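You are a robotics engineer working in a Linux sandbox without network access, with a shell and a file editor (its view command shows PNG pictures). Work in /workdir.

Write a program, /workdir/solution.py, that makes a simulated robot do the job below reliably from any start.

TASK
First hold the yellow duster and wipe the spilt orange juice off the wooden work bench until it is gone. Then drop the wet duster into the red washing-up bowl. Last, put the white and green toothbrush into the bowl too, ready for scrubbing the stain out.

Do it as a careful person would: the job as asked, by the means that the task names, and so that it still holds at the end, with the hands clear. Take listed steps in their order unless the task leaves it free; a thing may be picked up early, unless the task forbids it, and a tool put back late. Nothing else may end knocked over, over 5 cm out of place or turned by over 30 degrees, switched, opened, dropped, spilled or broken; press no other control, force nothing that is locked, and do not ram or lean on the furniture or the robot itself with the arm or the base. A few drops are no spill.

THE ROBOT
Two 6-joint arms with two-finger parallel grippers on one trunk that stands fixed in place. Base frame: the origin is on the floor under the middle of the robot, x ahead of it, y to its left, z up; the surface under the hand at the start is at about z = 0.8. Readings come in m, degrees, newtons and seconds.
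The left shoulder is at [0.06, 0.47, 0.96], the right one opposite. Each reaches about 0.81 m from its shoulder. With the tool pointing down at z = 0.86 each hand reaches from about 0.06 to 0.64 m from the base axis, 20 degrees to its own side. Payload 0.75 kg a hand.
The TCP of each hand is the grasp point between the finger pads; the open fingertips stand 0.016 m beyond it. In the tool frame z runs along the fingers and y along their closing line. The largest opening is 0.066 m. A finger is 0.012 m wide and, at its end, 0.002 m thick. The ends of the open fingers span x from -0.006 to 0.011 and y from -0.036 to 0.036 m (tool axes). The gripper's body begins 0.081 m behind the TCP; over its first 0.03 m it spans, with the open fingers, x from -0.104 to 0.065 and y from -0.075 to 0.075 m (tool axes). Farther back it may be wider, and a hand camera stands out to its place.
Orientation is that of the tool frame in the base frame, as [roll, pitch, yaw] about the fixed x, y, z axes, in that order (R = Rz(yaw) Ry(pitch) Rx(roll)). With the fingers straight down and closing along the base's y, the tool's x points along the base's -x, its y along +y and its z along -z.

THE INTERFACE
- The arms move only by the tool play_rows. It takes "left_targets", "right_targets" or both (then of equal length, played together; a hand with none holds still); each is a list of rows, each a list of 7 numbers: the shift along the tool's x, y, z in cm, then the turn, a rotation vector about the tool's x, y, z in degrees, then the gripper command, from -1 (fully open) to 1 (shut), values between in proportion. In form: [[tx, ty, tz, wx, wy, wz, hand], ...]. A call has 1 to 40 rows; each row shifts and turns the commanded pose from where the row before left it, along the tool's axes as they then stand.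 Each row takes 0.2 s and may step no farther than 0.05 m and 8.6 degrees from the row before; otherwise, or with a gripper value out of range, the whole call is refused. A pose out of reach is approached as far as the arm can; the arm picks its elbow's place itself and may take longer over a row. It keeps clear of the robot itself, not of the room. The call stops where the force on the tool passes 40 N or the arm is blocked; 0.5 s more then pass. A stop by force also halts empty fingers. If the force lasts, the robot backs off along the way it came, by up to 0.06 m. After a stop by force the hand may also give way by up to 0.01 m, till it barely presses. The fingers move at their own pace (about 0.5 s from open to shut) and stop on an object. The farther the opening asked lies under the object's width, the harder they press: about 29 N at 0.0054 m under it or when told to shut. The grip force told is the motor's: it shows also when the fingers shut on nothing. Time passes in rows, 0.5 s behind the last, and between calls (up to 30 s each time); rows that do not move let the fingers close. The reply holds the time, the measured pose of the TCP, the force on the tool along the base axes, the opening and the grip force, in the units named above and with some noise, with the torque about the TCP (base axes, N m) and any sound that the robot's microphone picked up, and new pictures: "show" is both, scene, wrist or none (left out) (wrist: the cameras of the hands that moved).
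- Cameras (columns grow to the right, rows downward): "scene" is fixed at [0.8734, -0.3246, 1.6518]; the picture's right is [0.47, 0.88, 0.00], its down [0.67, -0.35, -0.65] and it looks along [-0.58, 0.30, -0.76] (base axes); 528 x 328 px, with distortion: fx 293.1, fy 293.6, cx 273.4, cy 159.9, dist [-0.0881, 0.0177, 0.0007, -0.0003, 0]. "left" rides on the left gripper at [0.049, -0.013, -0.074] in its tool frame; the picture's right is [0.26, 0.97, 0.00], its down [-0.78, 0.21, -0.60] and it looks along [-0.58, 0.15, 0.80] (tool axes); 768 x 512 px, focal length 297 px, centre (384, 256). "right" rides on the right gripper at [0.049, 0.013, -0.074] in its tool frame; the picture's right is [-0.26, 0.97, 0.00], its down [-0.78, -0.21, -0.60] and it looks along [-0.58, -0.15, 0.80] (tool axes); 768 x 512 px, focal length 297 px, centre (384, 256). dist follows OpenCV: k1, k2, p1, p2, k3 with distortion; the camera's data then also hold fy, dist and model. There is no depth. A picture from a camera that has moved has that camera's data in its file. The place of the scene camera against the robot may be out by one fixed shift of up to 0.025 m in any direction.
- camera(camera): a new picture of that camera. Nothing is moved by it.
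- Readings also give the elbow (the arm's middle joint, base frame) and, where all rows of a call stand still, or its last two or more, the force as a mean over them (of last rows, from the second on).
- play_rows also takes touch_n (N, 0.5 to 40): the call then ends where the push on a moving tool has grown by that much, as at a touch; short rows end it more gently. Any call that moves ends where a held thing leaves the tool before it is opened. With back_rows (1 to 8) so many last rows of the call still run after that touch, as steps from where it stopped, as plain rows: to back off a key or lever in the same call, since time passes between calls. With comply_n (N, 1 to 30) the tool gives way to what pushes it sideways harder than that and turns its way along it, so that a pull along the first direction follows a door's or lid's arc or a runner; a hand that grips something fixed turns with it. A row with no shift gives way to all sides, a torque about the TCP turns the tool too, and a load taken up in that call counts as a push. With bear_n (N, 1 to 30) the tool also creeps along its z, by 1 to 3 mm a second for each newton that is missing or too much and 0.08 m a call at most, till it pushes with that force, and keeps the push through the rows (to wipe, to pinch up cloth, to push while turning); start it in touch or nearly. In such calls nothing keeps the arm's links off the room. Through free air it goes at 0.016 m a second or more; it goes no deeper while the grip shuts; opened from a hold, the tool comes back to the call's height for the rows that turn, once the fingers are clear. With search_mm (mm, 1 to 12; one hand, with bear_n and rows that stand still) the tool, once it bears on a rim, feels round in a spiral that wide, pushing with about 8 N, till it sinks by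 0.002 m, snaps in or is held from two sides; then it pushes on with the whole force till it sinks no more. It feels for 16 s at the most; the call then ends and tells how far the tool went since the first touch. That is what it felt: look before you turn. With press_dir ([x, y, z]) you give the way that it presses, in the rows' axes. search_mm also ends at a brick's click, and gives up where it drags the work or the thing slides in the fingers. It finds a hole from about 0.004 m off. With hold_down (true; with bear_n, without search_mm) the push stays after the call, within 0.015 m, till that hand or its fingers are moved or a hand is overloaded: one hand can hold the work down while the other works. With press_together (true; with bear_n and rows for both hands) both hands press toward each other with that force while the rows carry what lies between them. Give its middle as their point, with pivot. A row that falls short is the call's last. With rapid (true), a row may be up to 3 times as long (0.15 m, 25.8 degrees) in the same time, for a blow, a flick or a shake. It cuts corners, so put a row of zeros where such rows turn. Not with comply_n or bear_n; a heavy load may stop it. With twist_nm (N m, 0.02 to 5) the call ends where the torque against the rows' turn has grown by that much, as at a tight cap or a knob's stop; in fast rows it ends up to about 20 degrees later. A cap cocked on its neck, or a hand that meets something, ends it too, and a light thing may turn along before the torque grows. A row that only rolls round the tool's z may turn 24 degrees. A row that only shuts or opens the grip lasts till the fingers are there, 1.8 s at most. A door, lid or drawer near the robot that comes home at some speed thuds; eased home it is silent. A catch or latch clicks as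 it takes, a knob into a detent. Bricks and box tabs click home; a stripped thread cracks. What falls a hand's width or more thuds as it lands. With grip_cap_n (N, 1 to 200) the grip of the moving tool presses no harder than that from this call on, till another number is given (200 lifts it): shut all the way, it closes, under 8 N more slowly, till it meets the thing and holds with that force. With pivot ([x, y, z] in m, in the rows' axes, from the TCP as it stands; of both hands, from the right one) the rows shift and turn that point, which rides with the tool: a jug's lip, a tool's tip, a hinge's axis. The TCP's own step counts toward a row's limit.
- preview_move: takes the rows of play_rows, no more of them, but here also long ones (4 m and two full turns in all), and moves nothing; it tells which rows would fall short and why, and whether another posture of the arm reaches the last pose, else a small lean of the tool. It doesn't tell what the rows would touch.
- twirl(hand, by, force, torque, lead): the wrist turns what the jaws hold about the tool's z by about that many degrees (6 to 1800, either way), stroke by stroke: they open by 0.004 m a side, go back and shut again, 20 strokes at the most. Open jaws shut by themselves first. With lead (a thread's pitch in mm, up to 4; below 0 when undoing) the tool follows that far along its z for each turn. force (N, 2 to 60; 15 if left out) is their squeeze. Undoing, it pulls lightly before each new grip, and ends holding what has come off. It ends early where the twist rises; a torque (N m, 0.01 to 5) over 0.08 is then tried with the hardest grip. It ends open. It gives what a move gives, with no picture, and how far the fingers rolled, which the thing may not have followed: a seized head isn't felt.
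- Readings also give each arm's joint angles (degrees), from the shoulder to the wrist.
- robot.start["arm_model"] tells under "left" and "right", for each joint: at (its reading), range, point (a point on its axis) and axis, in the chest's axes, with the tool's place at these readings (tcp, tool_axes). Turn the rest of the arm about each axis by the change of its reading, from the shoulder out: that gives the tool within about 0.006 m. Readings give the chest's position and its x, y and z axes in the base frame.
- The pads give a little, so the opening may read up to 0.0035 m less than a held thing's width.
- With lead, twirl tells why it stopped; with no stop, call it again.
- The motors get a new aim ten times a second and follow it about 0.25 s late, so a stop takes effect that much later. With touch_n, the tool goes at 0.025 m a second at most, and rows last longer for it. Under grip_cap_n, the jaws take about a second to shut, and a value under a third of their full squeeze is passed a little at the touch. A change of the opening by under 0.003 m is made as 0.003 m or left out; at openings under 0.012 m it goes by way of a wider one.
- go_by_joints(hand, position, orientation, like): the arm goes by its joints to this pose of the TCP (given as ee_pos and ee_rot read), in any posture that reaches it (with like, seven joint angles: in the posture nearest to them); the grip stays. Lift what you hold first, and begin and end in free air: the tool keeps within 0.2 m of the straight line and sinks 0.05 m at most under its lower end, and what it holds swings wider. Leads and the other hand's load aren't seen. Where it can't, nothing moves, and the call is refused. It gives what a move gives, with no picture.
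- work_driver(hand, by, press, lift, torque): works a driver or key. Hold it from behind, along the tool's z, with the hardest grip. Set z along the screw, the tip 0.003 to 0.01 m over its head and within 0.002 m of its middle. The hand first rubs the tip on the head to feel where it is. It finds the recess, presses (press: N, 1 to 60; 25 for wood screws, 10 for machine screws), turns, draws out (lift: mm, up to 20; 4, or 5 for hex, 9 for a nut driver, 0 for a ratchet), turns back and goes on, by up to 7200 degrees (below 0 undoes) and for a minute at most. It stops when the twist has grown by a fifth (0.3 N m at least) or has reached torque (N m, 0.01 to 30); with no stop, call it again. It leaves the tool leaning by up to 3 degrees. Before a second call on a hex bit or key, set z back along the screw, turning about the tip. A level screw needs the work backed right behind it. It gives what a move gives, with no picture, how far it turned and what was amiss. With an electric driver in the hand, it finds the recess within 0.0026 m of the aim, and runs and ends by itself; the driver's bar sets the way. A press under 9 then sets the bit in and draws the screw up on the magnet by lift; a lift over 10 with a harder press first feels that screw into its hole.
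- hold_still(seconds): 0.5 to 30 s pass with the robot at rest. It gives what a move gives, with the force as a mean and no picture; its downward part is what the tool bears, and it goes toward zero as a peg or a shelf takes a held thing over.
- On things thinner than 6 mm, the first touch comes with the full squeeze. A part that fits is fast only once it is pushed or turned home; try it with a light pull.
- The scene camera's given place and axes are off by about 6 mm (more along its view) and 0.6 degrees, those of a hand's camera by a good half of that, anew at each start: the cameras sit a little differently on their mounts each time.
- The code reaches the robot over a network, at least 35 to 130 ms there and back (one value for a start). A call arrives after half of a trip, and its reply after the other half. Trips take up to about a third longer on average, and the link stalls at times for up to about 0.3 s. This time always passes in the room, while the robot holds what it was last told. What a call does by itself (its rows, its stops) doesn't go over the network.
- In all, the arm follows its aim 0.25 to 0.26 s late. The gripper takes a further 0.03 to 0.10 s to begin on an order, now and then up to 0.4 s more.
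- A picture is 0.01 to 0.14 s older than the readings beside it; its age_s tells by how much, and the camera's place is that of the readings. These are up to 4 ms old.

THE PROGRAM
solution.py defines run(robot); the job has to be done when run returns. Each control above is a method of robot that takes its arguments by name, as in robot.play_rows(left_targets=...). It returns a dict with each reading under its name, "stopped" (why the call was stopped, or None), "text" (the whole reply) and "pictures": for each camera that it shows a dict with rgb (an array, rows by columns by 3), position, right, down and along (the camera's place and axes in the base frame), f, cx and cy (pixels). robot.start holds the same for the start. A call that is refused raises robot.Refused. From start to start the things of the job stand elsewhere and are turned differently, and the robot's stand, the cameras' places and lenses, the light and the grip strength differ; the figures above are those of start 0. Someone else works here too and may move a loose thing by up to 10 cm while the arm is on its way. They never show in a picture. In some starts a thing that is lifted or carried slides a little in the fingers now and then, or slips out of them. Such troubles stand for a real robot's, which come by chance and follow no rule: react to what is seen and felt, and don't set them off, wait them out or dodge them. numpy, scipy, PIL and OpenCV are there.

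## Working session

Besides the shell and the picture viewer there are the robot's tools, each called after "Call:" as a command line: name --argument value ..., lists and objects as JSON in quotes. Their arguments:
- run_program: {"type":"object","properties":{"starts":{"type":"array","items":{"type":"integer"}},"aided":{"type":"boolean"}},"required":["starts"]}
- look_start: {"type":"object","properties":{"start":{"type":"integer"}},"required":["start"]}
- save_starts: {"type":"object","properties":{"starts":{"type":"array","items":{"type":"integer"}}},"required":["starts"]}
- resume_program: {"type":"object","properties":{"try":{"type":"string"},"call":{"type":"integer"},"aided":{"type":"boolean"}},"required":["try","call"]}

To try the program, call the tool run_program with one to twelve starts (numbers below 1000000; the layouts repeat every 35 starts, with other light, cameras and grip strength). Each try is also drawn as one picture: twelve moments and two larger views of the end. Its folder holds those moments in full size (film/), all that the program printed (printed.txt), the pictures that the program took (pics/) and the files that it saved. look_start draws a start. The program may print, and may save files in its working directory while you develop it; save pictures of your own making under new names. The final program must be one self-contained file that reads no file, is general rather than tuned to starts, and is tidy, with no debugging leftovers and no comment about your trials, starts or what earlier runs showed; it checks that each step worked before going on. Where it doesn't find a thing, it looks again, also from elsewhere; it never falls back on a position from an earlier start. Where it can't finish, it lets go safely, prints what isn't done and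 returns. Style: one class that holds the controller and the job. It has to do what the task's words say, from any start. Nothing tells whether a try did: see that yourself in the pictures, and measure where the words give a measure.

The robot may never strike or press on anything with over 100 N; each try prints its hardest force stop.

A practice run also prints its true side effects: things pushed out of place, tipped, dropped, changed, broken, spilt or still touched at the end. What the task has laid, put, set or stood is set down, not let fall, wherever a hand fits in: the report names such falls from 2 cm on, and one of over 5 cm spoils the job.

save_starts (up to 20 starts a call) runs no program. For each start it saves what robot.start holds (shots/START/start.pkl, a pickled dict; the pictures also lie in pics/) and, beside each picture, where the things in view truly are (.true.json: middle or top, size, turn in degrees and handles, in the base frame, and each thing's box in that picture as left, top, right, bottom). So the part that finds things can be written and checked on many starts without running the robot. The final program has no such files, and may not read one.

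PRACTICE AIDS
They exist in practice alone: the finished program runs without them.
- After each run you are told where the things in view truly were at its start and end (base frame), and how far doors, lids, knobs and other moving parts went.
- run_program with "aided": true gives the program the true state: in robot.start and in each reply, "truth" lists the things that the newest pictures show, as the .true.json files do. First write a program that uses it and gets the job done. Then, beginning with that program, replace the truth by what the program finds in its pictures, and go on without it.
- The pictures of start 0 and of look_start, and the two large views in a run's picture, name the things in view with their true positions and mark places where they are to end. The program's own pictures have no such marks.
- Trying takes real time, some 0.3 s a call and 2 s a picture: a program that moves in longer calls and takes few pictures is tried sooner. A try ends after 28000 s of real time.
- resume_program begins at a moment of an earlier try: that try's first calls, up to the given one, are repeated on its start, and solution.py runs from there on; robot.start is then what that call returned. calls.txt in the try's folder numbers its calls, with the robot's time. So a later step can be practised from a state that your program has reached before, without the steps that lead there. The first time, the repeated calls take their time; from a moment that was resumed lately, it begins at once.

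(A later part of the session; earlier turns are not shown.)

```bash
cd /workdir/dev; ls; cat p1_vision.py
```

```text
a1.py
bowl0.py
e1.py
e2.py
e3.py
geo.py
lib0.py
lib1.py
m0.png
m1.png
m2.png
m2.py
m3.py
mont.py
o0.png
o1.png
p1_vision.py
s.png
show.py
sp0.py
tv.py
w0.png
"""Wipe up the juice with the duster, drop it in the bowl, lay the toothbrush in after it."""
from collections import namedtuple
from itertools import product

import cv2
import numpy as np
from scipy import ndimage
from scipy.optimize import least_squares
from scipy.spatial.transform import Rotation

X, Y, Z = np.eye(3)

# The things of the job (m). Outlines are half length, half width and corner radius.
BENCH_Z = 0.80
BOWL_HEIGHT, BOWL_LIP, BOWL_FLOOR = 0.15, 0.022, 0.007
BOWL_RIM, BOWL_FOOT = np.array([0.182, 0.162, 0.09]), np.array([0.14, 0.12, 0.075])
RIM_Z = BENCH_Z + BOWL_HEIGHT
BRUSH_LENGTH, BRUSH_Z = 0.178, BENCH_Z + 0.006
DUSTER_Z = BENCH_Z + 0.02

Bowl = namedtuple("Bowl", "centre yaw")
Brush = namedtuple("Brush", "centre axis")
Patch = namedtuple("Patch", "centre points area")


# ---------------------------------------------------------------- geometry

def rot(axis, degrees):
    return Rotation.from_rotvec(np.asarray(axis, float) * np.radians(degrees)).as_matrix()


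def unit(vector):
    return vector / np.linalg.norm(vector)


def azimuth(vector):
    return np.degrees(np.arctan2(vector[1], vector[0]))


def at_height(point, z):
    return np.array([point[0], point[1], z])


def ramp(value, low, high):
    return np.clip((value - low) / (high - low), 0.0, 1.0)


def outline(size, z):
    """Points round a rectangle with rounded corners."""
    a, b, radius = size
    turn = np.concatenate([np.linspace(0, np.pi / 2, 10) + k * np.pi / 2 for k in range(4)])
    sx, sy = np.repeat([[1, -1, -1, 1], [1, 1, -1, -1]], 10, axis=1)
    return np.c_[sx * (a - radius) + radius * np.cos(turn),
                 sy * (b - radius) + radius * np.sin(turn), np.full(40, z)]


def beyond_wall(bowl, points):
    """How far points lie outside the bowl's outer wall at their own height; negative within."""
    local = (np.atleast_2d(points) - bowl.centre) @ rot(Z, bowl.yaw)
    size = BOWL_FOOT + ramp(local[:, 2:], 0.0, BOWL_HEIGHT - 0.02) * (BOWL_RIM - BOWL_FOOT)
    over = np.abs(local[:, :2]) - size[:, :2] + size[:, 2:]
    return np.linalg.norm(np.maximum(over, 0), axis=1) + np.minimum(over.max(1), 0) - size[:, 2]


# ------------------------------------------------------------------ vision

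def project(picture, points):
    """Pixels of base-frame points; those behind the camera land far outside the picture."""
    axes = np.array([picture["right"], picture["down"], picture["along"]], float)
    local = (np.asarray(points) - np.asarray(picture["position"])) @ axes.T
    depth = np.maximum(local[..., 2], 1e-3)
    x, y = np.clip(local[..., 0] / depth, -2, 2), np.clip(local[..., 1] / depth, -2, 2)
    if picture.get("dist") is not None:
        k1, k2, p1, p2, k3 = picture["dist"]
        r2 = np.minimum(x * x + y * y, 1.6)
        gain = 1 + k1 * r2 + k2 * r2 ** 2 + k3 * r2 ** 3
        x, y = (x * gain + 2 * p1 * x * y + p2 * (r2 + 2 * x * x),
                y * gain + p1 * (r2 + 2 * y * y) + 2 * p2 * x * y)
    return np.stack([picture["cx"] + picture["f"] * x,
                     picture["cy"] + picture.get("fy", picture["f"]) * y], axis=-1)


def grid(centre, half, step, first=X, second=Y):
    """A rectangle of points round centre; rows run along first, columns along second."""
    a, b = (np.arange(-round(h / step), round(h / step) + 1) * step for h in half)
    return centre + a[:, None, None] * first + b[None, :, None] * second


def sample(picture, points):
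    """The colours that a picture shows at a grid of points, black where it shows nothing."""
    pixels = project(picture, points).astype(np.float32)
    rgb = cv2.GaussianBlur(picture["rgb"].astype(np.float32), (0, 0), 0.6)
    return cv2.remap(rgb, pixels[..., 0], pixels[..., 1], cv2.INTER_LINEAR) + 1.0


def disc(radius):
    return cv2.getStructuringElement(cv2.MORPH_ELLIPSE, (2 * radius + 1, 2 * radius + 1))


def grow(mask, radius):
    return cv2.dilate(mask.astype(np.uint8), disc(radius)) > 0


def despeckle(mask, radius):
    return cv2.morphologyEx(mask.astype(np.uint8), cv2.MORPH_OPEN, disc(radius)) > 0


def blobs(mask, gap=0):
    """The connected parts of a mask, largest first; parts under two gaps apart count as one."""
    labels, count = ndimage.label(grow(mask, gap))
    sizes = np.bincount(labels[mask], minlength=count + 1)[1:]
    return [mask & (labels == k + 1) for k in np.argsort(-sizes)[:8]]


def hull(mask):
    filled = np.zeros(mask.shape, np.uint8)
    if mask.any():
        cv2.fillConvexPoly(filled, cv2.convexHull(cv2.findNonZero(mask.astype(np.uint8))), 1)
    return filled > 0


def warmth(rgb):
    """Saturation toward the warm colours, and their hue from 0 (red) to 1 (yellow)."""
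    r, g, b = np.moveaxis(rgb, -1, 0)
    return (r - b) / r, (g - b) / np.maximum(r - b, 1.0)


def is_red(rgb):
    saturation, hue = warmth(rgb)
    return (rgb[..., 0] > 45) & (rgb[..., 1] < 0.76 * rgb[..., 0]) & (saturation > 0.2) & (hue < 0.2)


def is_yellow(rgb):
    saturation, hue = warmth(rgb)
    return (rgb[..., 0] > 60) & (saturation * hue > 0.48) & (hue > 0.62) & (hue < 1.25)


def wood_of(rgb):
    """The pixels that show wood, and the wood's usual colour."""
    saturation, hue = warmth(rgb)
    brown = (rgb[..., 0] > 45) & (hue > 0.28) & (hue < 0.9) & ~is_yellow(rgb)
    sure = brown & (saturation > 0.3)
    if sure.sum() < 200:
        return sure, np.array([200.0, 150.0, 100.0])
    usual = np.percentile(saturation[sure], 60)
    wood = brown & (saturation > 0.66 * usual)
    return wood, np.median(rgb[wood], axis=0)


def brush_colours(rgb, wood_colour):
    """How much each pixel looks like the toothbrush (white or green), and like its green alone."""
    r, g, b = np.moveaxis(rgb, -1, 0)
    wood_saturation = warmth(wood_colour)[0]
    white = (ramp(warmth(rgb)[0] / wood_saturation, 0.7, 0.35)
             * ramp(rgb.min(-1) / wood_colour[0], 0.55, 0.75))
    green = ramp((np.minimum(g, 1.15 * b) - r) / g, 0.1, 0.22) * ramp(g / wood_colour[1], 0.4, 0.55)
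    return np.maximum(white, green), green


def find_bowl(picture, guess=None):
    """Fit the bowl's outline to the largest red shape; None if too little of it agrees."""
    rgb = cv2.GaussianBlur(picture["rgb"].astype(np.float32), (0, 0), 0.7) + 1.0
    parts = blobs(despeckle(is_red(rgb), 1), gap=6)
    if not parts or parts[0].sum() < 800:
        return None
    pixels = np.argwhere(parts[0])[:, ::-1]
    turn = np.linspace(0, 2 * np.pi, 60, endpoint=False)
    normals = np.array([np.cos(turn), np.sin(turn)])
    extent = pixels @ normals
    outermost = pixels[extent.argmax(0)]
    framed = ((outermost > 1) & (outermost < np.array(rgb.shape[1::-1]) - 2)).all(1)
    shape = np.vstack([outline(BOWL_RIM, BOWL_HEIGHT), outline(BOWL_RIM, BOWL_HEIGHT - 0.014),
                       outline(BOWL_FOOT, 0.005)])

    def misfit(pose):
        model = shape @ rot(Z, 100 * pose[3]).T + pose[:3] + BENCH_Z * Z
        gap = (project(picture, model) @ normals).max(0) - extent.max(0) - 0.5
        return np.where(framed | (gap < 0), gap, 0.0)

    def cost(pose):
        gap = misfit(pose)      # an arm may hide a part of the bowl, but nothing makes it larger
        return np.r_[np.where(gap > 0, np.sqrt(np.log1p(gap ** 2)), np.maximum(gap, -30)), pose[2] / 0.006]

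    if guess is None:
        x, y = (pixels.mean(0) - [picture["cx"], picture["cy"]]) / picture["f"]
        ray = picture["along"] + x * np.asarray(picture["right"]) + y * np.asarray(picture["down"])
        middle = picture["position"] + ray * (BENCH_Z + 0.1 - picture["position"][2]) / ray[2]
    else:
        middle = guess.centre
    fits = [least_squares(cost, [*middle[:2], 0.0, yaw], loss="soft_l1", x_scale=[1, 1, 1, 5], max_nfev=30)
            for yaw in (0.0, 0.45, 0.9, 1.35)]
    pose = min(fits, key=lambda fit: fit.cost).x
    if (framed & (np.abs(misfit(pose)) < 1.8)).mean() < 0.55:
        return None
    return Bowl(at_height(pose, BENCH_Z), 100 * pose[3])


def as_patch(points, mask, step):
    return Patch(points[mask].mean(0), points[mask], mask.sum() * step ** 2)


def find_duster(picture, centre, half, z=DUSTER_Z):
    """The largest yellow patch within a rectangle on a level plane."""
    step = 0.003
    points = grid(at_height(centre, z), half, step)
    parts = blobs(despeckle(is_yellow(sample(picture, points)), 1), gap=3)
    if not parts or parts[0].sum() * step ** 2 < 0.0012:
        return None
    return as_patch(points, ndimage.binary_fill_holes(parts[0]), step)


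def bare_wood(rgb):
    """The wood that lies clear of everything on it, on a grid of 2 mm."""
    wood = wood_of(rgb)[0]
    wood = ~despeckle(~wood, 1)
    return wood & ~grow(~wood, 4) & ~grow(despeckle(is_yellow(rgb) | is_red(rgb), 2), 10)


def find_spill(picture, centre, half, least_area):
    """The patch that is more orange than the wood is before and behind it along the grain."""
    step = 0.002
    points = grid(at_height(centre, BENCH_Z), half, step)
    rgb = sample(picture, points)
    bare = bare_wood(rgb)
    orange = cv2.GaussianBlur(np.log((rgb[..., 0] + 8) / (rgb[..., 2] + 8)), (0, 0), 1.5)
    excess = np.zeros_like(orange)
    for column in np.flatnonzero(bare.sum(0) > 45):
        rows = bare[:, column]
        line = orange[rows, column]
        excess[rows, column] = line - ndimage.median_filter(line, min(111, len(line) | 1), mode="reflect")
    best, best_weight = None, 0.0
    for part in blobs(despeckle(excess > 0.06, 2), gap=2):
        rim = grow(part, 9) & ~grow(part, 4)
        strength = np.percentile(excess[part], 75) - max(0.0, np.median(excess[rim]))
        weight = excess[part].sum() * bare[rim].mean() ** 2
        if (part.sum() * step ** 2 > least_area and strength > 0.09 and bare[rim].mean() > 0.55
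                and weight > best_weight):
            best, best_weight = part, weight
    return None if best is None else as_patch(points, best, step)


def find_brush(picture, centre, half):
    """The white and green bar with wood beside it, within a rectangle on the bench."""
    step = 0.003
    points = grid(at_height(centre, BRUSH_Z), half, step)
    rgb = sample(picture, points)
    wood, wood_colour = wood_of(rgb)
    bench = hull(despeckle(wood, 3))
    body, green = brush_colours(rgb, wood_colour)
    bowl = blobs(despeckle(is_red(rgb), 2), gap=3)
    body = body * grow(bench, 1) * (~hull(bowl[0]) if bowl else 1)
    layers = [layer.astype(np.float32) for layer in (body, wood, green * body)]
    offsets = grid(np.zeros(3), (0.105, 0.105), step)
    best = (0.0, None, None)
    for yaw in range(0, 180, 3):
        along, across = (np.abs(offsets @ axis) for axis in rot(Z, yaw).T[:2])
        core = ramp(across, 0.005, 0.002) * (along < 0.085)
        flanks = ramp(np.abs(across - 0.016), 0.004, 0.002) * (along < 0.085)
        inside, beside, inlay = (
            cv2.filter2D(layer, -1, (kernel / kernel.sum()).astype(np.float32), borderType=cv2.BORDER_CONSTANT)
            for layer, kernel in zip(layers, (core, flanks, core * (along < 0.04))))
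        score = inside * (beside + np.minimum(1.5 * inlay, 0.5))
        place = np.unravel_index(score.argmax(), score.shape)
        if score[place] > best[0]:
            best = (score[place], points[place], rot(Z, yaw) @ X)
    if best[0] < 0.45:
        return None
    traced = trace_brush(picture, Brush(*best[1:]), 0.01)
    return traced and traced[0]


def trace_brush(picture, guess, leeway):
    """Fit the toothbrush's centre line near a guess; also gives the length that is seen of it."""
    step, across = 0.001, np.cross(Z, guess.axis)
    points = grid(guess.centre, (0.13, leeway + 0.03), step, guess.axis, across)
    rgb = sample(picture, points)
    wood, wood_colour = wood_of(rgb)
    body = brush_colours(rgb, wood_colour)[0]
    blue = np.log(rgb[..., 2]) + 0.7 * body
    blue = cv2.blur(blue.astype(np.float32), (3, 5))
    sides = [np.roll(blue, shift, axis=1) for shift in (-12, 12)]
    ridge = body * ramp(blue - np.maximum(*sides), 0.0, 0.5)
    ridge[:, :12] = ridge[:, -12:] = 0
    rows = np.arange(len(ridge)) - len(ridge) // 2
    columns = np.arange(ridge.shape[1]) - ridge.shape[1] // 2
    reach = round(leeway / step)
    lines = np.array(list(product(range(-reach, reach + 1), np.arange(-0.2, 0.201, 0.01))))
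    track = np.clip(np.rint(lines[:, :1] + lines[:, 1:] * rows).astype(int) - columns[0], 0, len(columns) - 1)
    offset, slope = lines[cv2.blur(ridge, (7, 1))[np.arange(len(rows)), track].sum(1).argmax()]
    for _ in range(2):
        weight = ridge * (np.abs(columns - (offset + slope * rows)[:, None]) < 9)
        seen = ndimage.binary_closing(weight.sum(1) > 1.5, np.ones(25))
        runs, count = ndimage.label(seen)
        seen = runs == 1 + np.argmax(np.bincount(runs, minlength=2)[1:])
        used = seen & (weight.sum(1) > 1.5)
        if used.sum() < 40:
            return None
        middles = (weight[used] @ columns) / weight[used].sum(1)
        slope, offset = np.polyfit(rows[used], middles, 1)
    first, last = rows[seen][[0, -1]]
    middle = (first + last) / 2
    centre = guess.centre + step * (middle * guess.axis + (offset + slope * middle) * across)
    return Brush(centre, unit(guess.axis + slope * across)), (last - first) * step
```

```bash
cd /workdir/dev; cat lib1.py; cat e3.py; cat tv.py; cat mont.py geo.py show.py
```

```text
import numpy as np, cv2, pickle, time
from scipy.spatial.transform import Rotation as Rot
UP=np.array([0,0,1.])
def Rm(e): return Rot.from_euler('xyz',e,degrees=True).as_matrix()
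def rot(ax,deg): return Rot.from_rotvec(np.asarray(ax,float)*np.radians(deg)).as_matrix()
DOWN=np.diag([-1.,1,-1])
def tool(yaw=0,lean=0,az=0):
    a=np.radians(az); return rot([np.sin(a),-np.cos(a),0],lean)@rot(UP,yaw)@DOWN
SH={'right':np.array([0.06,-0.47,0.96]),'left':np.array([0.06,0.47,0.96])}
L1,L2,L3,KINK=0.3059,0.300,0.1997,11.3
def ik(h,p,R):
    s=1 if h=='right' else -1
    d=np.asarray(p)-L3*R[:,2]-SH[h]; a=np.degrees(np.arctan2(d[1],d[0])); D=np.linalg.norm(d)
    if D>L1+L2: return None,D
    bend=np.degrees(np.arccos((D*D-L1*L1-L2*L2)/(2*L1*L2)))
    up=np.degrees(np.arctan2(np.hypot(*d[:2]),d[2])-np.arccos((D*D+L1*L1-L2*L2)/(2*D*L1)))
    F=rot(UP,a)@rot([0,1,0],up+bend)
    e=Rot.from_matrix(F.T@R).as_euler('ZYZ',degrees=True)
    return np.array([s*a,up-KINK,bend+KINK,s*e[0],e[1],s*e[2]]),D
class X:
    def __init__(s,robot):
        s.r=robot; s.s=robot.start; s.g={'left':-1,'right':-1}; s.log=[]
        s.cmd={h:s.pose(h) for h in s.g}; s.tr={}
        s.note(s.s)
    def note(s,o):
        for t in o.get('truth') or []: s.tr[t['name']]=t
    def pose(s,h): return np.array(s.s[h+'_ee_pos']),Rm(s.s[h+'_ee_rot'])
    def rec(s,o,tag,h='right'):
        s.log.append((tag,o)); s.note(o)
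        if h+'_ee_pos' in o:
            s.s=o
            print(len(s.log),tag,'t',o['time'],o[h+'_ee_pos'],'err',((s.pose(h)[0]-s.cmd[h][0])*1000).round(0),'F',o[h+'_wrist_force'],'w',o[h+'_width'],o[h+'_finger_force'],'q',np.round(o[h+'_joint angles']).astype(int).tolist())
        else: print(len(s.log),tag)
        extra=[l for l in o['text'].split('\n') if not l.startswith(('left_','right_','time','chest','taken','left joints allow','right joints allow'))]
        if extra: print('     ',extra)
        return o
    def rows(s,h,pts,step=0.03,ang=6):
        p,R=s.cmd[h]; out=[]
        for q,Q in pts:
            Q=R if Q is None else Q
            rv=Rot.from_matrix(R.T@Q).as_rotvec(); d=np.array(q)-p
            n=int(max(1,np.ceil(np.linalg.norm(d)/step),np.ceil(np.degrees(np.linalg.norm(rv))/ang)))
            for i in range(n):
                out.append([*(R.T@d/n*100),*np.degrees(rv/n),s.g[h]])
                R=R@Rot.from_rotvec(rv/n).as_matrix()
            p=np.array(q,float)
        return [[float(v) for v in r] for r in out],(p,R)
    def path(s,h,pts,step=0.03,still=0,tag='path',ang=6,**k):
        rows,end=s.rows(h,pts,step,ang); rows+=[[0,0,0,0,0,0,s.g[h]]]*still
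        while len(rows)>40:
            s.r.play_rows(**{h+'_targets':rows[:40]}); rows=rows[40:]
        if 'bear_n' in k: k['press_dir']=[float(v) for v in s.cmd[h][1].T@-UP]
        o=s.r.play_rows(**{h+'_targets':rows},**k); s.s=o
        s.cmd[h]=end
        if o['stopped'] or 'out of reach' in o['text']: s.cmd[h]=s.pose(h)
        elif 'bear_n' in k: s.cmd[h]=(np.array([*end[0][:2],s.pose(h)[0][2]-0.008]),end[1])
        return s.rec(o,tag,h)
    def go(s,h,p,R=None,step=0.03,**k): return s.path(h,[(p,R)],step,tag=f'go{np.round(p,3)}',**k)
    def grip(s,h,g,n=1,**k):
        s.g[h]=g; return s.path(h,[],still=n,tag=f'grip{g}',**k)
    def settle(s,h,p,R=None,n=3,tol=0.003):
        for i in range(n):
            e=np.array(p)-s.pose(h)[0]
            if np.linalg.norm(e)<tol: break
            s.go(h,s.cmd[h][0]+e,None if R is None else R@s.pose(h)[1].T@s.cmd[h][1])
    def pic(s,c,h='right'): return s.rec(s.r.camera(camera=c),'pic '+c,h)
    def save(s): pickle.dump(s.log,open('log.pkl','wb'))
    def jgo(s,h,p,R,**k):
        q0=ik(h,*s.cmd[h])[0]; q1=ik(h,p,R)[0]
        if q0 is None: q0=np.array(s.s[h+'_joint angles'])[[0,1,3,4,5,6]]
        return s.path(h,[fk(h,q0+(q1-q0)*t) for t in np.linspace(0,1,int(np.abs(q1-q0).max()/7)+3)[1:]],step=0.045,ang=8.5,tag=f'jgo{np.round(p,3)}',**k)
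def fk(h,q):
    s=1 if h=='right' else -1; A=rot(UP,s*q[0]); Y=[0,1,0]
    F=A@rot(Y,q[1]+q[2]); R=F@Rot.from_euler('ZYZ',[s*q[3],q[4],s*q[5]],degrees=True).as_matrix()
    return SH[h]+L1*(A@rot(Y,q[1]+KINK))[:,2]+L2*F[:,2]+L3*R[:,2],R
def run(robot):
    x=X(robot); h='right'
    D=np.array(x.tr['yellow duster']['centre']); D[2]=0; S=D+[0.238,-0.012,0]; B=np.array(x.tr['washing up bowl']['centre'])
    def tb(): print('   TB',x.tr['old toothbrush'],'DU',x.tr['yellow duster']['centre'])
    try:
        R=tool(0,15,70); R2=tool(0,25,50)
        x.go(h,S+[0,0,0.9],R2,show='wrist')
        x.go(h,D+[0,0,0.92],R,show='wrist')
        x.go(h,D+[0,0,0.825],R)
        x.grip(h,-1,6,bear_n=3)
        x.grip(h,1,2,bear_n=3)
        x.go(h,D+[0,0,0.93],R)
        for k in range(3):
            x.path(h,[(S+[-0.10,0,0.93],R2),(S+[-0.06,0,0.82],R2)])
            x.grip(h,1,3,bear_n=3)
            z=x.cmd[h][0][2]
            x.path(h,[(S+[0.05,0.02,z],None),(S+[-0.05,0.0,z],None),(S+[0.05,-0.02,z],None),(S+[-0.06,-0.01,z],None)],step=0.015,bear_n=3); tb()
            x.path(h,[(S+[-0.06,0,0.94],None),(S+[0,-0.09,0.94],R2)],show='both'); tb()
        az=np.degrees(np.arctan2(*(B-SH[h])[1::-1])); e=np.array([np.cos(np.radians(az)),np.sin(np.radians(az)),0])
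        x.go(h,S+[-0.1,0,1.13],tool(az,50,az))
        P=SH[h]+e*min(0.72,np.linalg.norm((B-SH[h])[:2])-0.03); P[2]=1.10
        x.go(h,P,tool(az,60,az))
        x.grip(h,-1,5); tb()
        x.go(h,S+[-0.1,0,1.1],tool(az,50,az))
        x.go(h,S+[0,0,0.9],R2,show='both'); tb()
        T=x.tr['old toothbrush']; c=np.array(T['centre']); u=rot(UP,T['yaw'])[:,0]
        if u@(c-SH[h])<0: u=-u
        a=np.degrees(np.arctan2(u[1],u[0])); G=c-0.04*u; G[2]=0.82
        x.go(h,G+[-0.03,0,0.14],tool(a,10,a),show='wrist')
        Rg=tool(a,30,a)
        x.go(h,G+[0,0,0.09],Rg,show='wrist')
        x.g[h]=-0.3
        x.go(h,G+[0,0,0.03],Rg); x.settle(h,G+[0,0,0.03],Rg); x.pic(h)
        x.go(h,x.cmd[h][0]-[0,0,0.03],None,step=0.01)
        x.grip(h,-0.3,6,bear_n=2,show='wrist'); tb()
        x.grip(h,1,2,show='wrist'); tb()
        x.go(h,G+[0,0,0.08],Rg,show='both'); tb()
        H=D+[0.1,0,1.0]; psi=15; u=rot(UP,psi)[:,0]
        Rr=rot(UP,psi)@rot([1,0,0],70)@tool(0,30,0); Rl=rot(UP,psi)@rot([1,0,0],-55)@tool(180)
        Pr=H-0.03*u-0.013*Rr[:,2]; Pl=H+0.03*u-0.004*Rl[:,2]
        x.jgo('left',Pl-0.11*Rl[:,2]+[0,0,0.0],Rl,show='both')
        x.jgo(h,Pr,Rr); x.settle(h,Pr,Rr); x.pic('scene'); x.pic('left'); x.pic('right'); tb()
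        x.go('left',Pl-0.06*Rl[:,2],Rl); x.settle('left',Pl-0.06*Rl[:,2],Rl); x.pic('left'); x.pic('right')
        x.go('left',x.cmd['left'][0]+0.06*Rl[:,2],None,step=0.01); x.settle('left',Pl,Rl); x.pic('left'); x.pic('right'); x.pic('scene');tb()
        x.grip('left',1,2,show='both'); tb()
        x.grip(h,-1,2,show='both'); tb()
        x.go(h,Pr-0.1*Rr[:,2],Rr,show='both'); tb()
        x.jgo(h,np.array([0.3,-0.35,1.08]),tool(0,10,0))
        h='left'
        Rb=tool(-90); B=B+[0,0.025,0]
        x.jgo(h,B*[1,1,0]+[0,0,1.02],Rb,show='both'); tb()
        x.go(h,B*[1,1,0]+[0,0,0.88],Rb,show='both'); tb()
        x.grip(h,1,20,bear_n=2,show='both'); tb()
        x.grip(h,-0.2,3,show='both'); tb()
        x.go(h,B*[1,1,0]+[0,0,1.05],Rb,show='both'); tb()
    finally: x.save()
import sys,time
from mont import *
from p1_vision import *
def tb(T): 
    t=[t for t in T if t['name']=='old toothbrush'][0]; return np.array(t['centre']),rot(Z,t['yaw'])@X
mm=lambda v:np.round(np.asarray(v)[:2]*1000).astype(int).tolist()
for i in (map(int,sys.argv[1:]) if sys.argv[1:] else range(40)):
    d=load(i);T=truth(i);D=np.array([t for t in T if t['name']=='yellow duster'][0]['centre']);B=[t for t in T if t['name']=='washing up bowl'][0]
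    t0=time.time();s=f'{i:2d}'
    b=find_bowl(d['pictures']['scene']); s+=' B '+(f"{mm(b.centre-B['centre'])} {(b.yaw-B['yaw']+90)%180-90:.0f}" if b else 'NONE')
    for c in ['scene','left' if i%35==25 else 'right']:
        p=d['pictures'][c]; C=np.array([0.55,D[1],0]);H=(0.42,0.4)
        du=find_duster(p,C,H); sp=find_spill(p,C,H,0.0008); br=find_brush(p,C,H); c0,u0=tb(T)
        s+=f" | D{mm(du.centre-D) if du else None} S{(mm(sp.centre-D-[0.238,-0.012,0]),round(sp.area*1e4)) if sp else None} T"+(f"{mm(br.centre-c0)}{(azimuth(br.axis)-azimuth(u0)+90)%180-90:.0f}" if br else 'None')
    print(s.replace(', ',','),f'{time.time()-t0:.1f}')
import pickle,numpy as np,cv2,sys,json
def load(i): return pickle.load(open(f'/workdir/shots/{i}/start.pkl','rb'))
def truth(i): return json.load(open(f'/workdir/shots/{i}/pics/000_scene.true.json'))['things']
def montage(ims,cols):
    h=max(i.shape[0] for i in ims);w=max(i.shape[1] for i in ims)
    rows=(len(ims)+cols-1)//cols
    M=np.zeros((rows*h,cols*w,3),np.uint8)
    for k,im in enumerate(ims): M[k//cols*h:k//cols*h+im.shape[0],k%cols*w:k%cols*w+im.shape[1]]=im
    return M
if __name__=='__main__':
  for g in range(3):
    ims=[]
    for i in range(g*12,g*12+12):
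        im=load(i)['pictures']['scene']['rgb'][:,:,::-1].copy()
        cv2.putText(im,str(i),(5,20),0,0.7,(0,255,0),2); ims.append(im)
    cv2.imwrite(f'dev/m{g}.png',montage(ims,3))
  for i in range(40):
    d=load(i);T=truth(i)
    s=f"{i} cam{d['pictures']['scene']['position'].round(2)} L{d['left_ee_pos']} R{d['right_ee_pos']}\n    "
    for t in T:
        if t['name']=='yellow duster': s+=f" D{t['centre']} top{t['top_z']} op{t['lies_open']}"
        elif t['name']=='washing up bowl': s+=f" B{t['centre']} {t['size']} y{t['yaw']}"
        elif t['name']=='old toothbrush': s+=f" T{t['centre']} y{t['yaw']}"
        else: s+=f" {t['name']}{t['centre'][:2]}"
    print(s)
import numpy as np,cv2
from scipy.spatial.transform import Rotation as Rot
def axes(p): return np.array([p['right'],p['down'],p['along']],float)
def project(p,P):
    P=np.asarray(P,float); q=(P-np.asarray(p['position']))@axes(p).T
    z=np.maximum(q[...,2],1e-3); x=q[...,0]/z;y=q[...,1]/z
    if p.get('dist') is not None:
        k1,k2,p1,p2,k3=p['dist'];r2=x*x+y*y;s=1+k1*r2+k2*r2**2+k3*r2**3
        x,y=x*s+2*p1*x*y+p2*(r2+2*x*x),y*s+p1*(r2+2*y*y)+2*p2*x*y
    return np.stack([p['cx']+p['f']*x,p['cy']+p.get('fy',p['f'])*y],-1)
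def ortho(p,x0,x1,y0,y1,res=0.001,z=0.8):
    xs=np.arange(x1,x0,-res);ys=np.arange(y1,y0,-res)
    X,Y=np.meshgrid(xs,ys,indexing='ij')
    uv=project(p,np.stack([X,Y,np.full_like(X,z)],-1)).astype(np.float32)
    return cv2.remap(p['rgb'],uv[...,0],uv[...,1],cv2.INTER_CUBIC)
import sys,cv2,glob
from mont import montage
run=sys.argv[1]; cols=int(sys.argv[2]); ims=[]
d=glob.glob(f'/workdir/runs/{run}*')[0]
for n in sys.argv[3:]:
    for f in sorted(glob.glob(f'{d}/pics/{n}*.png')):
        im=cv2.imread(f)
        im=cv2.resize(im,(640,int(640*im.shape[0]/im.shape[1])),interpolation=cv2.INTER_AREA if im.shape[1]>640 else cv2.INTER_CUBIC)
        cv2.putText(im,f.split('/')[-1][:-4],(5,20),0,0.6,(0,255,0),2); ims.append(im)
cv2.imwrite('/workdir/dev/s.png',montage(ims,cols))
```

```bash
cd /workdir; cat runs/005_start7/printed.txt | cut -c1-260; cat runs/005_start7/calls.txt | head -5
```

```text
1 go[ 0.529 -0.105  0.9  ] t 3.0 [0.5231, -0.1071, 0.9014] err [-6. -2.  1.] F [-16.9, -12.2, 0.7] w 0.066 0.1 q [36, 35, 0, 72, 9, 50, 32]
2 go[ 0.291 -0.093  0.92 ] t 5.1 [0.2913, -0.0914, 0.9124] err [ 0.  2. -8.] F [9.3, 14.2, -3.1] w 0.066 0.1 q [57, 13, 0, 103, 5, 50, 54]
3 go[ 0.291 -0.093  0.825] t 6.5 [0.2916, -0.09, 0.8345] err [ 1.  3. 10.] F [1.3, 3.5, 7.0] w 0.066 0.0 q [57, 21, 0, 109, 6, 35, 52]
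4 grip-1 t 8.3 [0.2925, -0.0889, 0.8301] err [2. 4. 8.] F [-0.5, 0.8, 11.7] w 0.0658 0.0 q [57, 21, 0, 110, 6, 33, 52]
5 grip1 t 10.6 [0.2932, -0.0883, 0.8232] err [2. 5. 8.] F [-0.2, 0.6, 11.3] w 0.0032 21.8 q [57, 22, 0, 110, 7, 32, 52]
6 go[ 0.291 -0.093  0.93 ] t 12.0 [0.2884, -0.0973, 0.9098] err [ -3.  -4. -20.] F [-1.1, 0.3, -9.8] w 0.0029 21.7 q [57, 13, 0, 104, 5, 50, 54]
7 path t 14.4 [0.4635, -0.1047, 0.8261] err [-5.  0.  6.] F [-12.4, -9.4, 7.4] w 0.0029 21.1 q [40, 33, 0, 92, 9, 30, 34]
8 grip1 t 15.5 [0.4642, -0.1042, 0.8261] err [-5.  1.  8.] F [-11.9, -8.8, 7.5] w 0.0029 21.3 q [40, 33, 0, 92, 9, 30, 34]
9 path t 22.2 [0.4813, -0.1168, 0.8234] err [12. -2.  8.] F [18.7, 7.8, 8.3] w 0.0029 21.3 q [38, 34, 0, 92, 11, 28, 31]
   TB {'name': 'old toothbrush', 'centre': [0.485, -0.226, 0.808], 'size': [0.178, 0.012, 0.016], 'yaw': 15.0, 'tilt': 0, 'foot_top_z': [0.8, 0.816]} DU [0.445, -0.119, 0.81]
10 path t 24.5 [0.522, -0.1971, 0.9171] err [ -7.  -2. -23.] F [-4.6, -1.6, -6.4] w 0.0029 21.0 q [27, 26, 0, 85, 13, 49, 20]
   TB {'name': 'old toothbrush', 'centre': [0.485, -0.226, 0.808], 'size': [0.178, 0.012, 0.016], 'yaw': 15.0, 'tilt': 0, 'foot_top_z': [0.8, 0.816]} DU [0.489, -0.187, 0.857]
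11 path t 26.9 [0.4628, -0.1061, 0.8226] err [-6. -1.  3.] F [-13.3, -10.7, 9.2] w 0.0029 21.0 q [40, 33, 0, 92, 9, 30, 33]
12 grip1 t 28.1 [0.4638, -0.1056, 0.8226] err [-5. -1.  8.] F [-12.9, -9.9, 8.5] w 0.0029 21.2 q [40, 34, 0, 92, 9, 30, 33]
13 path t 34.6 [0.4787, -0.1165, 0.8216] err [10. -2.  8.] F [17.2, 8.2, 7.6] w 0.0029 21.5 q [38, 34, 0, 92, 11, 28, 30]
   TB {'name': 'old toothbrush', 'centre': [0.485, -0.226, 0.808], 'size': [0.178, 0.012, 0.016], 'yaw': 15.0, 'tilt': 0, 'foot_top_z': [0.8, 0.816]} DU [0.46, -0.128, 0.811]
14 path t 37.0 [0.5231, -0.1989, 0.9183] err [ -6.  -4. -22.] F [-5.2, -2.7, -7.7] w 0.0029 21.9 q [27, 25, 0, 85, 14, 49, 20]
   TB {'name': 'old toothbrush', 'centre': [0.485, -0.226, 0.808], 'size': [0.178, 0.012, 0.016], 'yaw': 15.0, 'tilt': 0, 'foot_top_z': [0.8, 0.816]} DU [0.501, -0.189, 0.857]
15 path t 39.4 [0.4638, -0.1071, 0.8238] err [-5. -2.  4.] F [-13.4, -9.2, 8.9] w 0.0029 21.3 q [40, 33, 0, 92, 9, 30, 33]
16 grip1 t 40.5 [0.4651, -0.1063, 0.8236] err [-4. -1.  8.] F [-13.6, -10.0, 10.0] w 0.0029 20.9 q [40, 34, 0, 92, 10, 30, 33]
17 path t 47.1 [0.4792, -0.117, 0.8232] err [10. -2.  8.] F [16.5, 8.5, 9.2] w 0.0029 21.4 q [38, 34, 0, 92, 11, 28, 30]
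   TB {'name': 'old toothbrush', 'centre': [0.485, -0.226, 0.808], 'size': [0.178, 0.012, 0.016], 'yaw': 15.0, 'tilt': 0, 'foot_top_z': [0.8, 0.816]} DU [0.456, -0.126, 0.811]
18 path t 49.7 [0.5236, -0.2, 0.9185] err [ -5.  -5. -21.] F [-5.4, -1.7, -6.9] w 0.0029 21.5 q [26, 25, 0, 85, 14, 49, 19]
   TB {'name': 'old toothbrush', 'centre': [0.485, -0.226, 0.808], 'size': [0.178, 0.012, 0.016], 'yaw': 15.0, 'tilt': 0, 'foot_top_z': [0.8, 0.816]} DU [0.499, -0.188, 0.857]
19 go[ 0.429 -0.105  1.13 ] t 52.5 [0.4312, -0.1094, 1.1071] err [  2.  -4. -23.] F [0.7, 1.1, -7.6] w 0.0029 21.1 q [38, 4, 0, 89, 25, 45, -33]
20 go[0.405 0.144 1.1  ] t 54.9 [0.4193, 0.1252, 1.1018] err [ 14. -19.   2.] F [-10.4, -35.0, -9.8] w 0.0029 20.7 q [59, 36, 0, 48, 1, 36, 2]
21 grip-1 t 56.8 [0.4193, 0.1265, 1.1022] err [ 14. -17.   2.] F [-2.0, -17.5, -1.2] w 0.0658 0.0 q [59, 36, 0, 47, 0, 36, 2]
   TB {'name': 'old toothbrush', 'centre': [0.485, -0.226, 0.808], 'size': [0.178, 0.012, 0.016], 'yaw': 15.0, 'tilt': 0, 'foot_top_z': [0.8, 0.816]} DU [0.418, 0.145, 0.83]
22 go[ 0.429 -0.105  1.1  ] t 59.2 [0.4316, -0.1064, 1.0842] err [  3.  -1. -16.] F [14.7, 12.1, 2.9] w 0.0658 0.1 q [38, 4, 0, 94, 28, 39, -38]
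23 go[ 0.529 -0.105  0.9  ] t 61.9 [0.5239, -0.1086, 0.8976] err [-5. -4. -2.] F [-17.5, -11.8, -1.4] w 0.0658 0.1 q [36, 35, 0, 73, 9, 48, 31]
   TB {'name': 'old toothbrush', 'centre': [0.485, -0.226, 0.808], 'size': [0.178, 0.012, 0.016], 'yaw': 15.0, 'tilt': 0, 'foot_top_z': [0.8, 0.816]} DU [0.418, 0.145, 0.83]
24 go[ 0.416 -0.236  0.96 ] t 63.9 [0.4164, -0.2386, 0.9449] err [  0.  -2. -15.] F [14.0, 10.5, -0.7] w 0.0658 0.1 q [34, 10, 0, 100, -3, 62, 21]
25 go[ 0.446 -0.236  0.91 ] t 65.3 [0.4454, -0.2401, 0.9027] err [-1. -4. -7.] F [9.7, 6.1, 1.4] w 0.0658 0.0 q [35, 9, 0, 115, -19, 29, 35]
26 go[ 0.446 -0.236  0.85 ] t 66.3 [0.4459, -0.2401, 0.8537] err [-0. -4.  4.] F [2.6, 1.8, 5.7] w 0.0429 0.0 q [35, 15, 0, 119, -30, 19, 47]
27 go[ 0.447 -0.233  0.846] t 67.0 [0.4428, -0.2379, 0.8444] err [-4. -5. -2.] F [-11.9, -8.4, 2.3] w 0.0429 0.0 q [36, 16, 0, 118, -31, 20, 47]
28 go[ 0.45  -0.231  0.852] t 67.8 [0.4458, -0.2357, 0.8474] err [-5. -5. -4.] F [-10.3, -7.3, 0.2] w 0.0429 0.0 q [36, 17, 0, 118, -30, 20, 47]
29 pic right
30 go[ 0.45  -0.231  0.822] t 69.2 [0.4508, -0.2325, 0.8236] err [ 0. -1.  2.] F [3.2, 1.9, 6.9] w 0.0429 0.1 q [36, 21, 0, 118, -40, 16, 56]
31 grip-0.3 t 71.0 [0.451, -0.2324, 0.8184] err [ 1. -1.  8.] F [-3.2, -1.8, 10.1] w 0.0429 0.1 q [36, 21, 0, 118, -42, 15, 60]
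   TB {'name': 'old toothbrush', 'centre': [0.485, -0.226, 0.808], 'size': [0.178, 0.012, 0.016], 'yaw': 15.0, 'tilt': 0, 'foot_top_z': [0.8, 0.816]} DU [0.418, 0.145, 0.83]
32 grip1 t 72.2 [0.4517, -0.2328, 0.8185] err [ 1. -2.  8.] F [-2.8, -2.2, 10.3] w 0.0109 22.2 q [36, 21, 0, 118, -43, 15, 61]
   TB {'name': 'old toothbrush', 'centre': [0.484, -0.22, 0.808], 'size': [0.178, 0.012, 0.016], 'yaw': 14.0, 'tilt': 0, 'foot_top_z': [0.8, 0.816]} DU [0.418, 0.145, 0.83]
33 go[ 0.446 -0.236  0.9  ] t 73.3 [0.4388, -0.2405, 0.8834] err [ -8.  -4. -17.] F [-0.8, 0.1, -9.7] w 0.0111 21.8 q [36, 11, 0, 116, -22, 28, 37]
   TB {'name': 'old toothbrush', 'centre': [0.472, -0.229, 0.872], 'size': [0.178, 0.012, 0.016], 'yaw': 14.0, 'tilt': 2, 'foot_top_z': [0.861, 0.883]} DU [0.418, 0.145, 0.83]
34 jgo[0.396 0.005 1.065] t 80.1 [0.396, 0.0026, 1.0558] err [  0.  -2. -10.] F [11.6, -12.7, 2.7] w 0.066 0.0 q [46, 15, 0, 86, 42, 36, -143]
35 jgo[ 0.358 -0.113  1.004] t 84.9 [0.3581, -0.1159, 0.9937] err [ -0.  -3. -10.] F [12.5, 9.6, -5.1] w 0.0109 21.8 q [35, 3, 0, 129, 113, 41, -54]
36 go[ 0.359 -0.109  1.014] t 85.7 [0.3577, -0.1156, 1.0015] err [ -1.  -6. -13.] F [4.8, 0.9, -8.2] w 0.0109 21.2 q [35, 2, 0, 129, 114, 40, -54]
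37 go[ 0.36  -0.106  1.016] t 86.4 [0.3567, -0.1135, 1.0023] err [ -3.  -7. -14.] F [0.5, -2.6, -8.6] w 0.0109 22.0 q [36, 2, 0, 128, 114, 40, -54]
38 pic scene
39 pic left
40 pic right
   TB {'name': 'old toothbrush', 'centre': [0.38, -0.09, 0.992], 'size': [0.178, 0.012, 0.016], 'yaw': 16.0, 'tilt': 69, 'foot_top_z': [0.979, 1.004]} DU [0.418, 0.145, 0.83]
41 go[ 0.406 -0.035  1.037] t 87.6 [0.4039, -0.031, 1.0395] err [-3.  4.  3.] F [-11.6, 13.1, -3.6] w 0.066 0.0 q [49, 21, 0, 81, 42, 33, -143]
42 go[ 0.409 -0.038  1.034] t 88.3 [0.4067, -0.0351, 1.0353] err [-2.  3.  1.] F [-11.1, 13.3, -1.2] w 0.066 0.0 q [49, 22, 0, 80, 42, 33, -143]
43 pic left
44 pic right
45 go[ 0.422 -0.086  1.   ] t 90.2 [0.4217, -0.0824, 1.0005] err [0. 3. 1.] F [-12.4, 16.0, -1.2] w 0.066 0.0 q [51, 33, 0, 69, 40, 32, -140]
46 go[ 0.419 -0.085  1.001] t 91.0 [0.4208, -0.0843, 1.001] err [ 2.  1. -0.] F [2.8, 0.3, 2.1] w 0.066 0.1 q [51, 33, 0, 69, 39, 31, -139]
47 go[ 0.417 -0.083  1.003] t 91.8 [0.4197, -0.0829, 0.9962] err [ 2.  0. -6.] F [9.1, -9.5, 2.5] w 0.066 0.0 q [51, 33, 0, 70, 39, 31, -139]
48 go[ 0.417 -0.082  1.009] t 92.5 [0.4176, -0.0828, 0.9955] err [  1.  -1. -13.] F [0.5, -2.7, -3.9] w 0.066 0.0 q [51, 33, 0, 70, 40, 32, -139]
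49 pic left
50 pic right
51 pic scene
   TB {'name': 'old toothbrush', 'centre': [0.381, -0.089, 0.995], 'size': [0.178, 0.012, 0.016], 'yaw': 16.0, 'tilt': 69, 'foot_top_z': [0.984, 1.007]} DU [0.418, 0.145, 0.83]
52 grip1 t 94.0 [0.4181, -0.0827, 0.9962] err [  1.  -0. -12.] F [6.1, -7.8, -0.8] w 0.013 21.9 q [51, 33, 0, 70, 40, 32, -141]
   TB {'name': 'old toothbrush', 'centre': [0.382, -0.091, 0.999], 'size': [0.178, 0.012, 0.016], 'yaw': 13.0, 'tilt': 69, 'foot_top_z': [0.99, 1.009]} DU [0.418, 0.145, 0.83]
53 grip-1 t 95.4 [0.3582, -0.1123, 1.0086] err [-1. -6. -8.] F [5.5, 0.3, -4.7] w 0.0658 0.1 q [36, 2, 0, 128, 115, 40, -54]
   TB {'name': 'old toothbrush', 'centre': [0.383, -0.092, 1.001], 'size': [0.178, 0.012, 0.016], 'yaw': 17.0, 'tilt': 67, 'foot_top_z': [0.989, 1.013]} DU [0.418, 0.145, 0.83]
54 go[ 0.331 -0.204  1.033] t 96.8 [0.3314, -0.2077, 1.027] err [ 0. -3. -6.] F [12.7, 6.7, -3.3] w 0.0658 0.0 q [20, -13, 0, 140, 98, 51, -44]
   TB {'name': 'old toothbrush', 'centre': [0.383, -0.092, 1.002], 'size': [0.178, 0.012, 0.016], 'yaw': 17.0, 'tilt': 67, 'foot_top_z': [0.99, 1.013]} DU [0.418, 0.145, 0.83]
55 jgo[ 0.3  -0.35  1.08] t 100.6 [0.2979, -0.3555, 1.0699] err [ -2.  -5. -10.] F [3.0, -0.6, -8.6] w 0.0658 0.2 q [28, -23, 0, 112, -3, 84, 28]
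56 jgo[0.42  0.195 1.02 ] t 104.0 [0.4209, 0.1895, 1.0104] err [  1.  -6. -10.] F [15.7, -12.9, 3.2] w 0.0118 21.9 q [38, 20, 0, 72, 1, 89, -53]
   TB {'name': 'old toothbrush', 'centre': [0.423, 0.151, 1.014], 'size': [0.178, 0.012, 0.016], 'yaw': 92.0, 'tilt': 123, 'foot_top_z': [1.003, 1.024]} DU [0.418, 0.145, 0.83]
57 go[0.42  0.195 0.88 ] t 105.5 [0.4203, 0.1928, 0.8878] err [ 0. -2.  8.] F [2.7, -2.9, 5.8] w 0.0118 22.2 q [37, 24, 0, 90, 0, 65, -53]
   TB {'name': 'old toothbrush', 'centre': [0.423, 0.155, 0.891], 'size': [0.178, 0.012, 0.016], 'yaw': 93.0, 'tilt': 121, 'foot_top_z': [0.879, 0.903]} DU [0.418, 0.145, 0.83]
58 grip1 t 110.1 [0.4205, 0.1931, 0.8718] err [ 1. -2.  8.] F [3.2, -2.9, 6.1] w 0.0118 21.9 q [37, 26, 0, 91, 0, 63, -53]
   TB {'name': 'old toothbrush', 'centre': [0.424, 0.155, 0.875], 'size': [0.178, 0.012, 0.016], 'yaw': 93.0, 'tilt': 121, 'foot_top_z': [0.864, 0.887]} DU [0.418, 0.145, 0.828]
59 grip-0.2 t 111.5 [0.4201, 0.1934, 0.871] err [ 0. -2.  7.] F [-0.6, -0.3, 3.8] w 0.0398 0.0 q [37, 26, 0, 91, 1, 63, -53]
   TB {'name': 'old toothbrush', 'centre': [0.421, 0.157, 0.854], 'size': [0.178, 0.012, 0.016], 'yaw': 93.0, 'tilt': 103, 'foot_top_z': [0.846, 0.862]} DU [0.417, 0.145, 0.826]
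60 go[0.42  0.195 1.05 ] t 113.5 [0.4188, 0.1959, 1.039] err [ -1.   1. -11.] F [-2.1, 0.5, -8.0] w 0.0398 0.1 q [37, 20, 0, 67, 1, 95, -53]
   TB {'name': 'old toothbrush', 'centre': [0.421, 0.157, 0.854], 'size': [0.178, 0.012, 0.016], 'yaw': 93.0, 'tilt': 103, 'foot_top_z': [0.846, 0.862]} DU [0.417, 0.145, 0.826]
1 3.0 s play_rows
2 5.1 s play_rows
3 6.5 s play_rows
4 8.3 s play_rows
5 10.6 s play_rows
```

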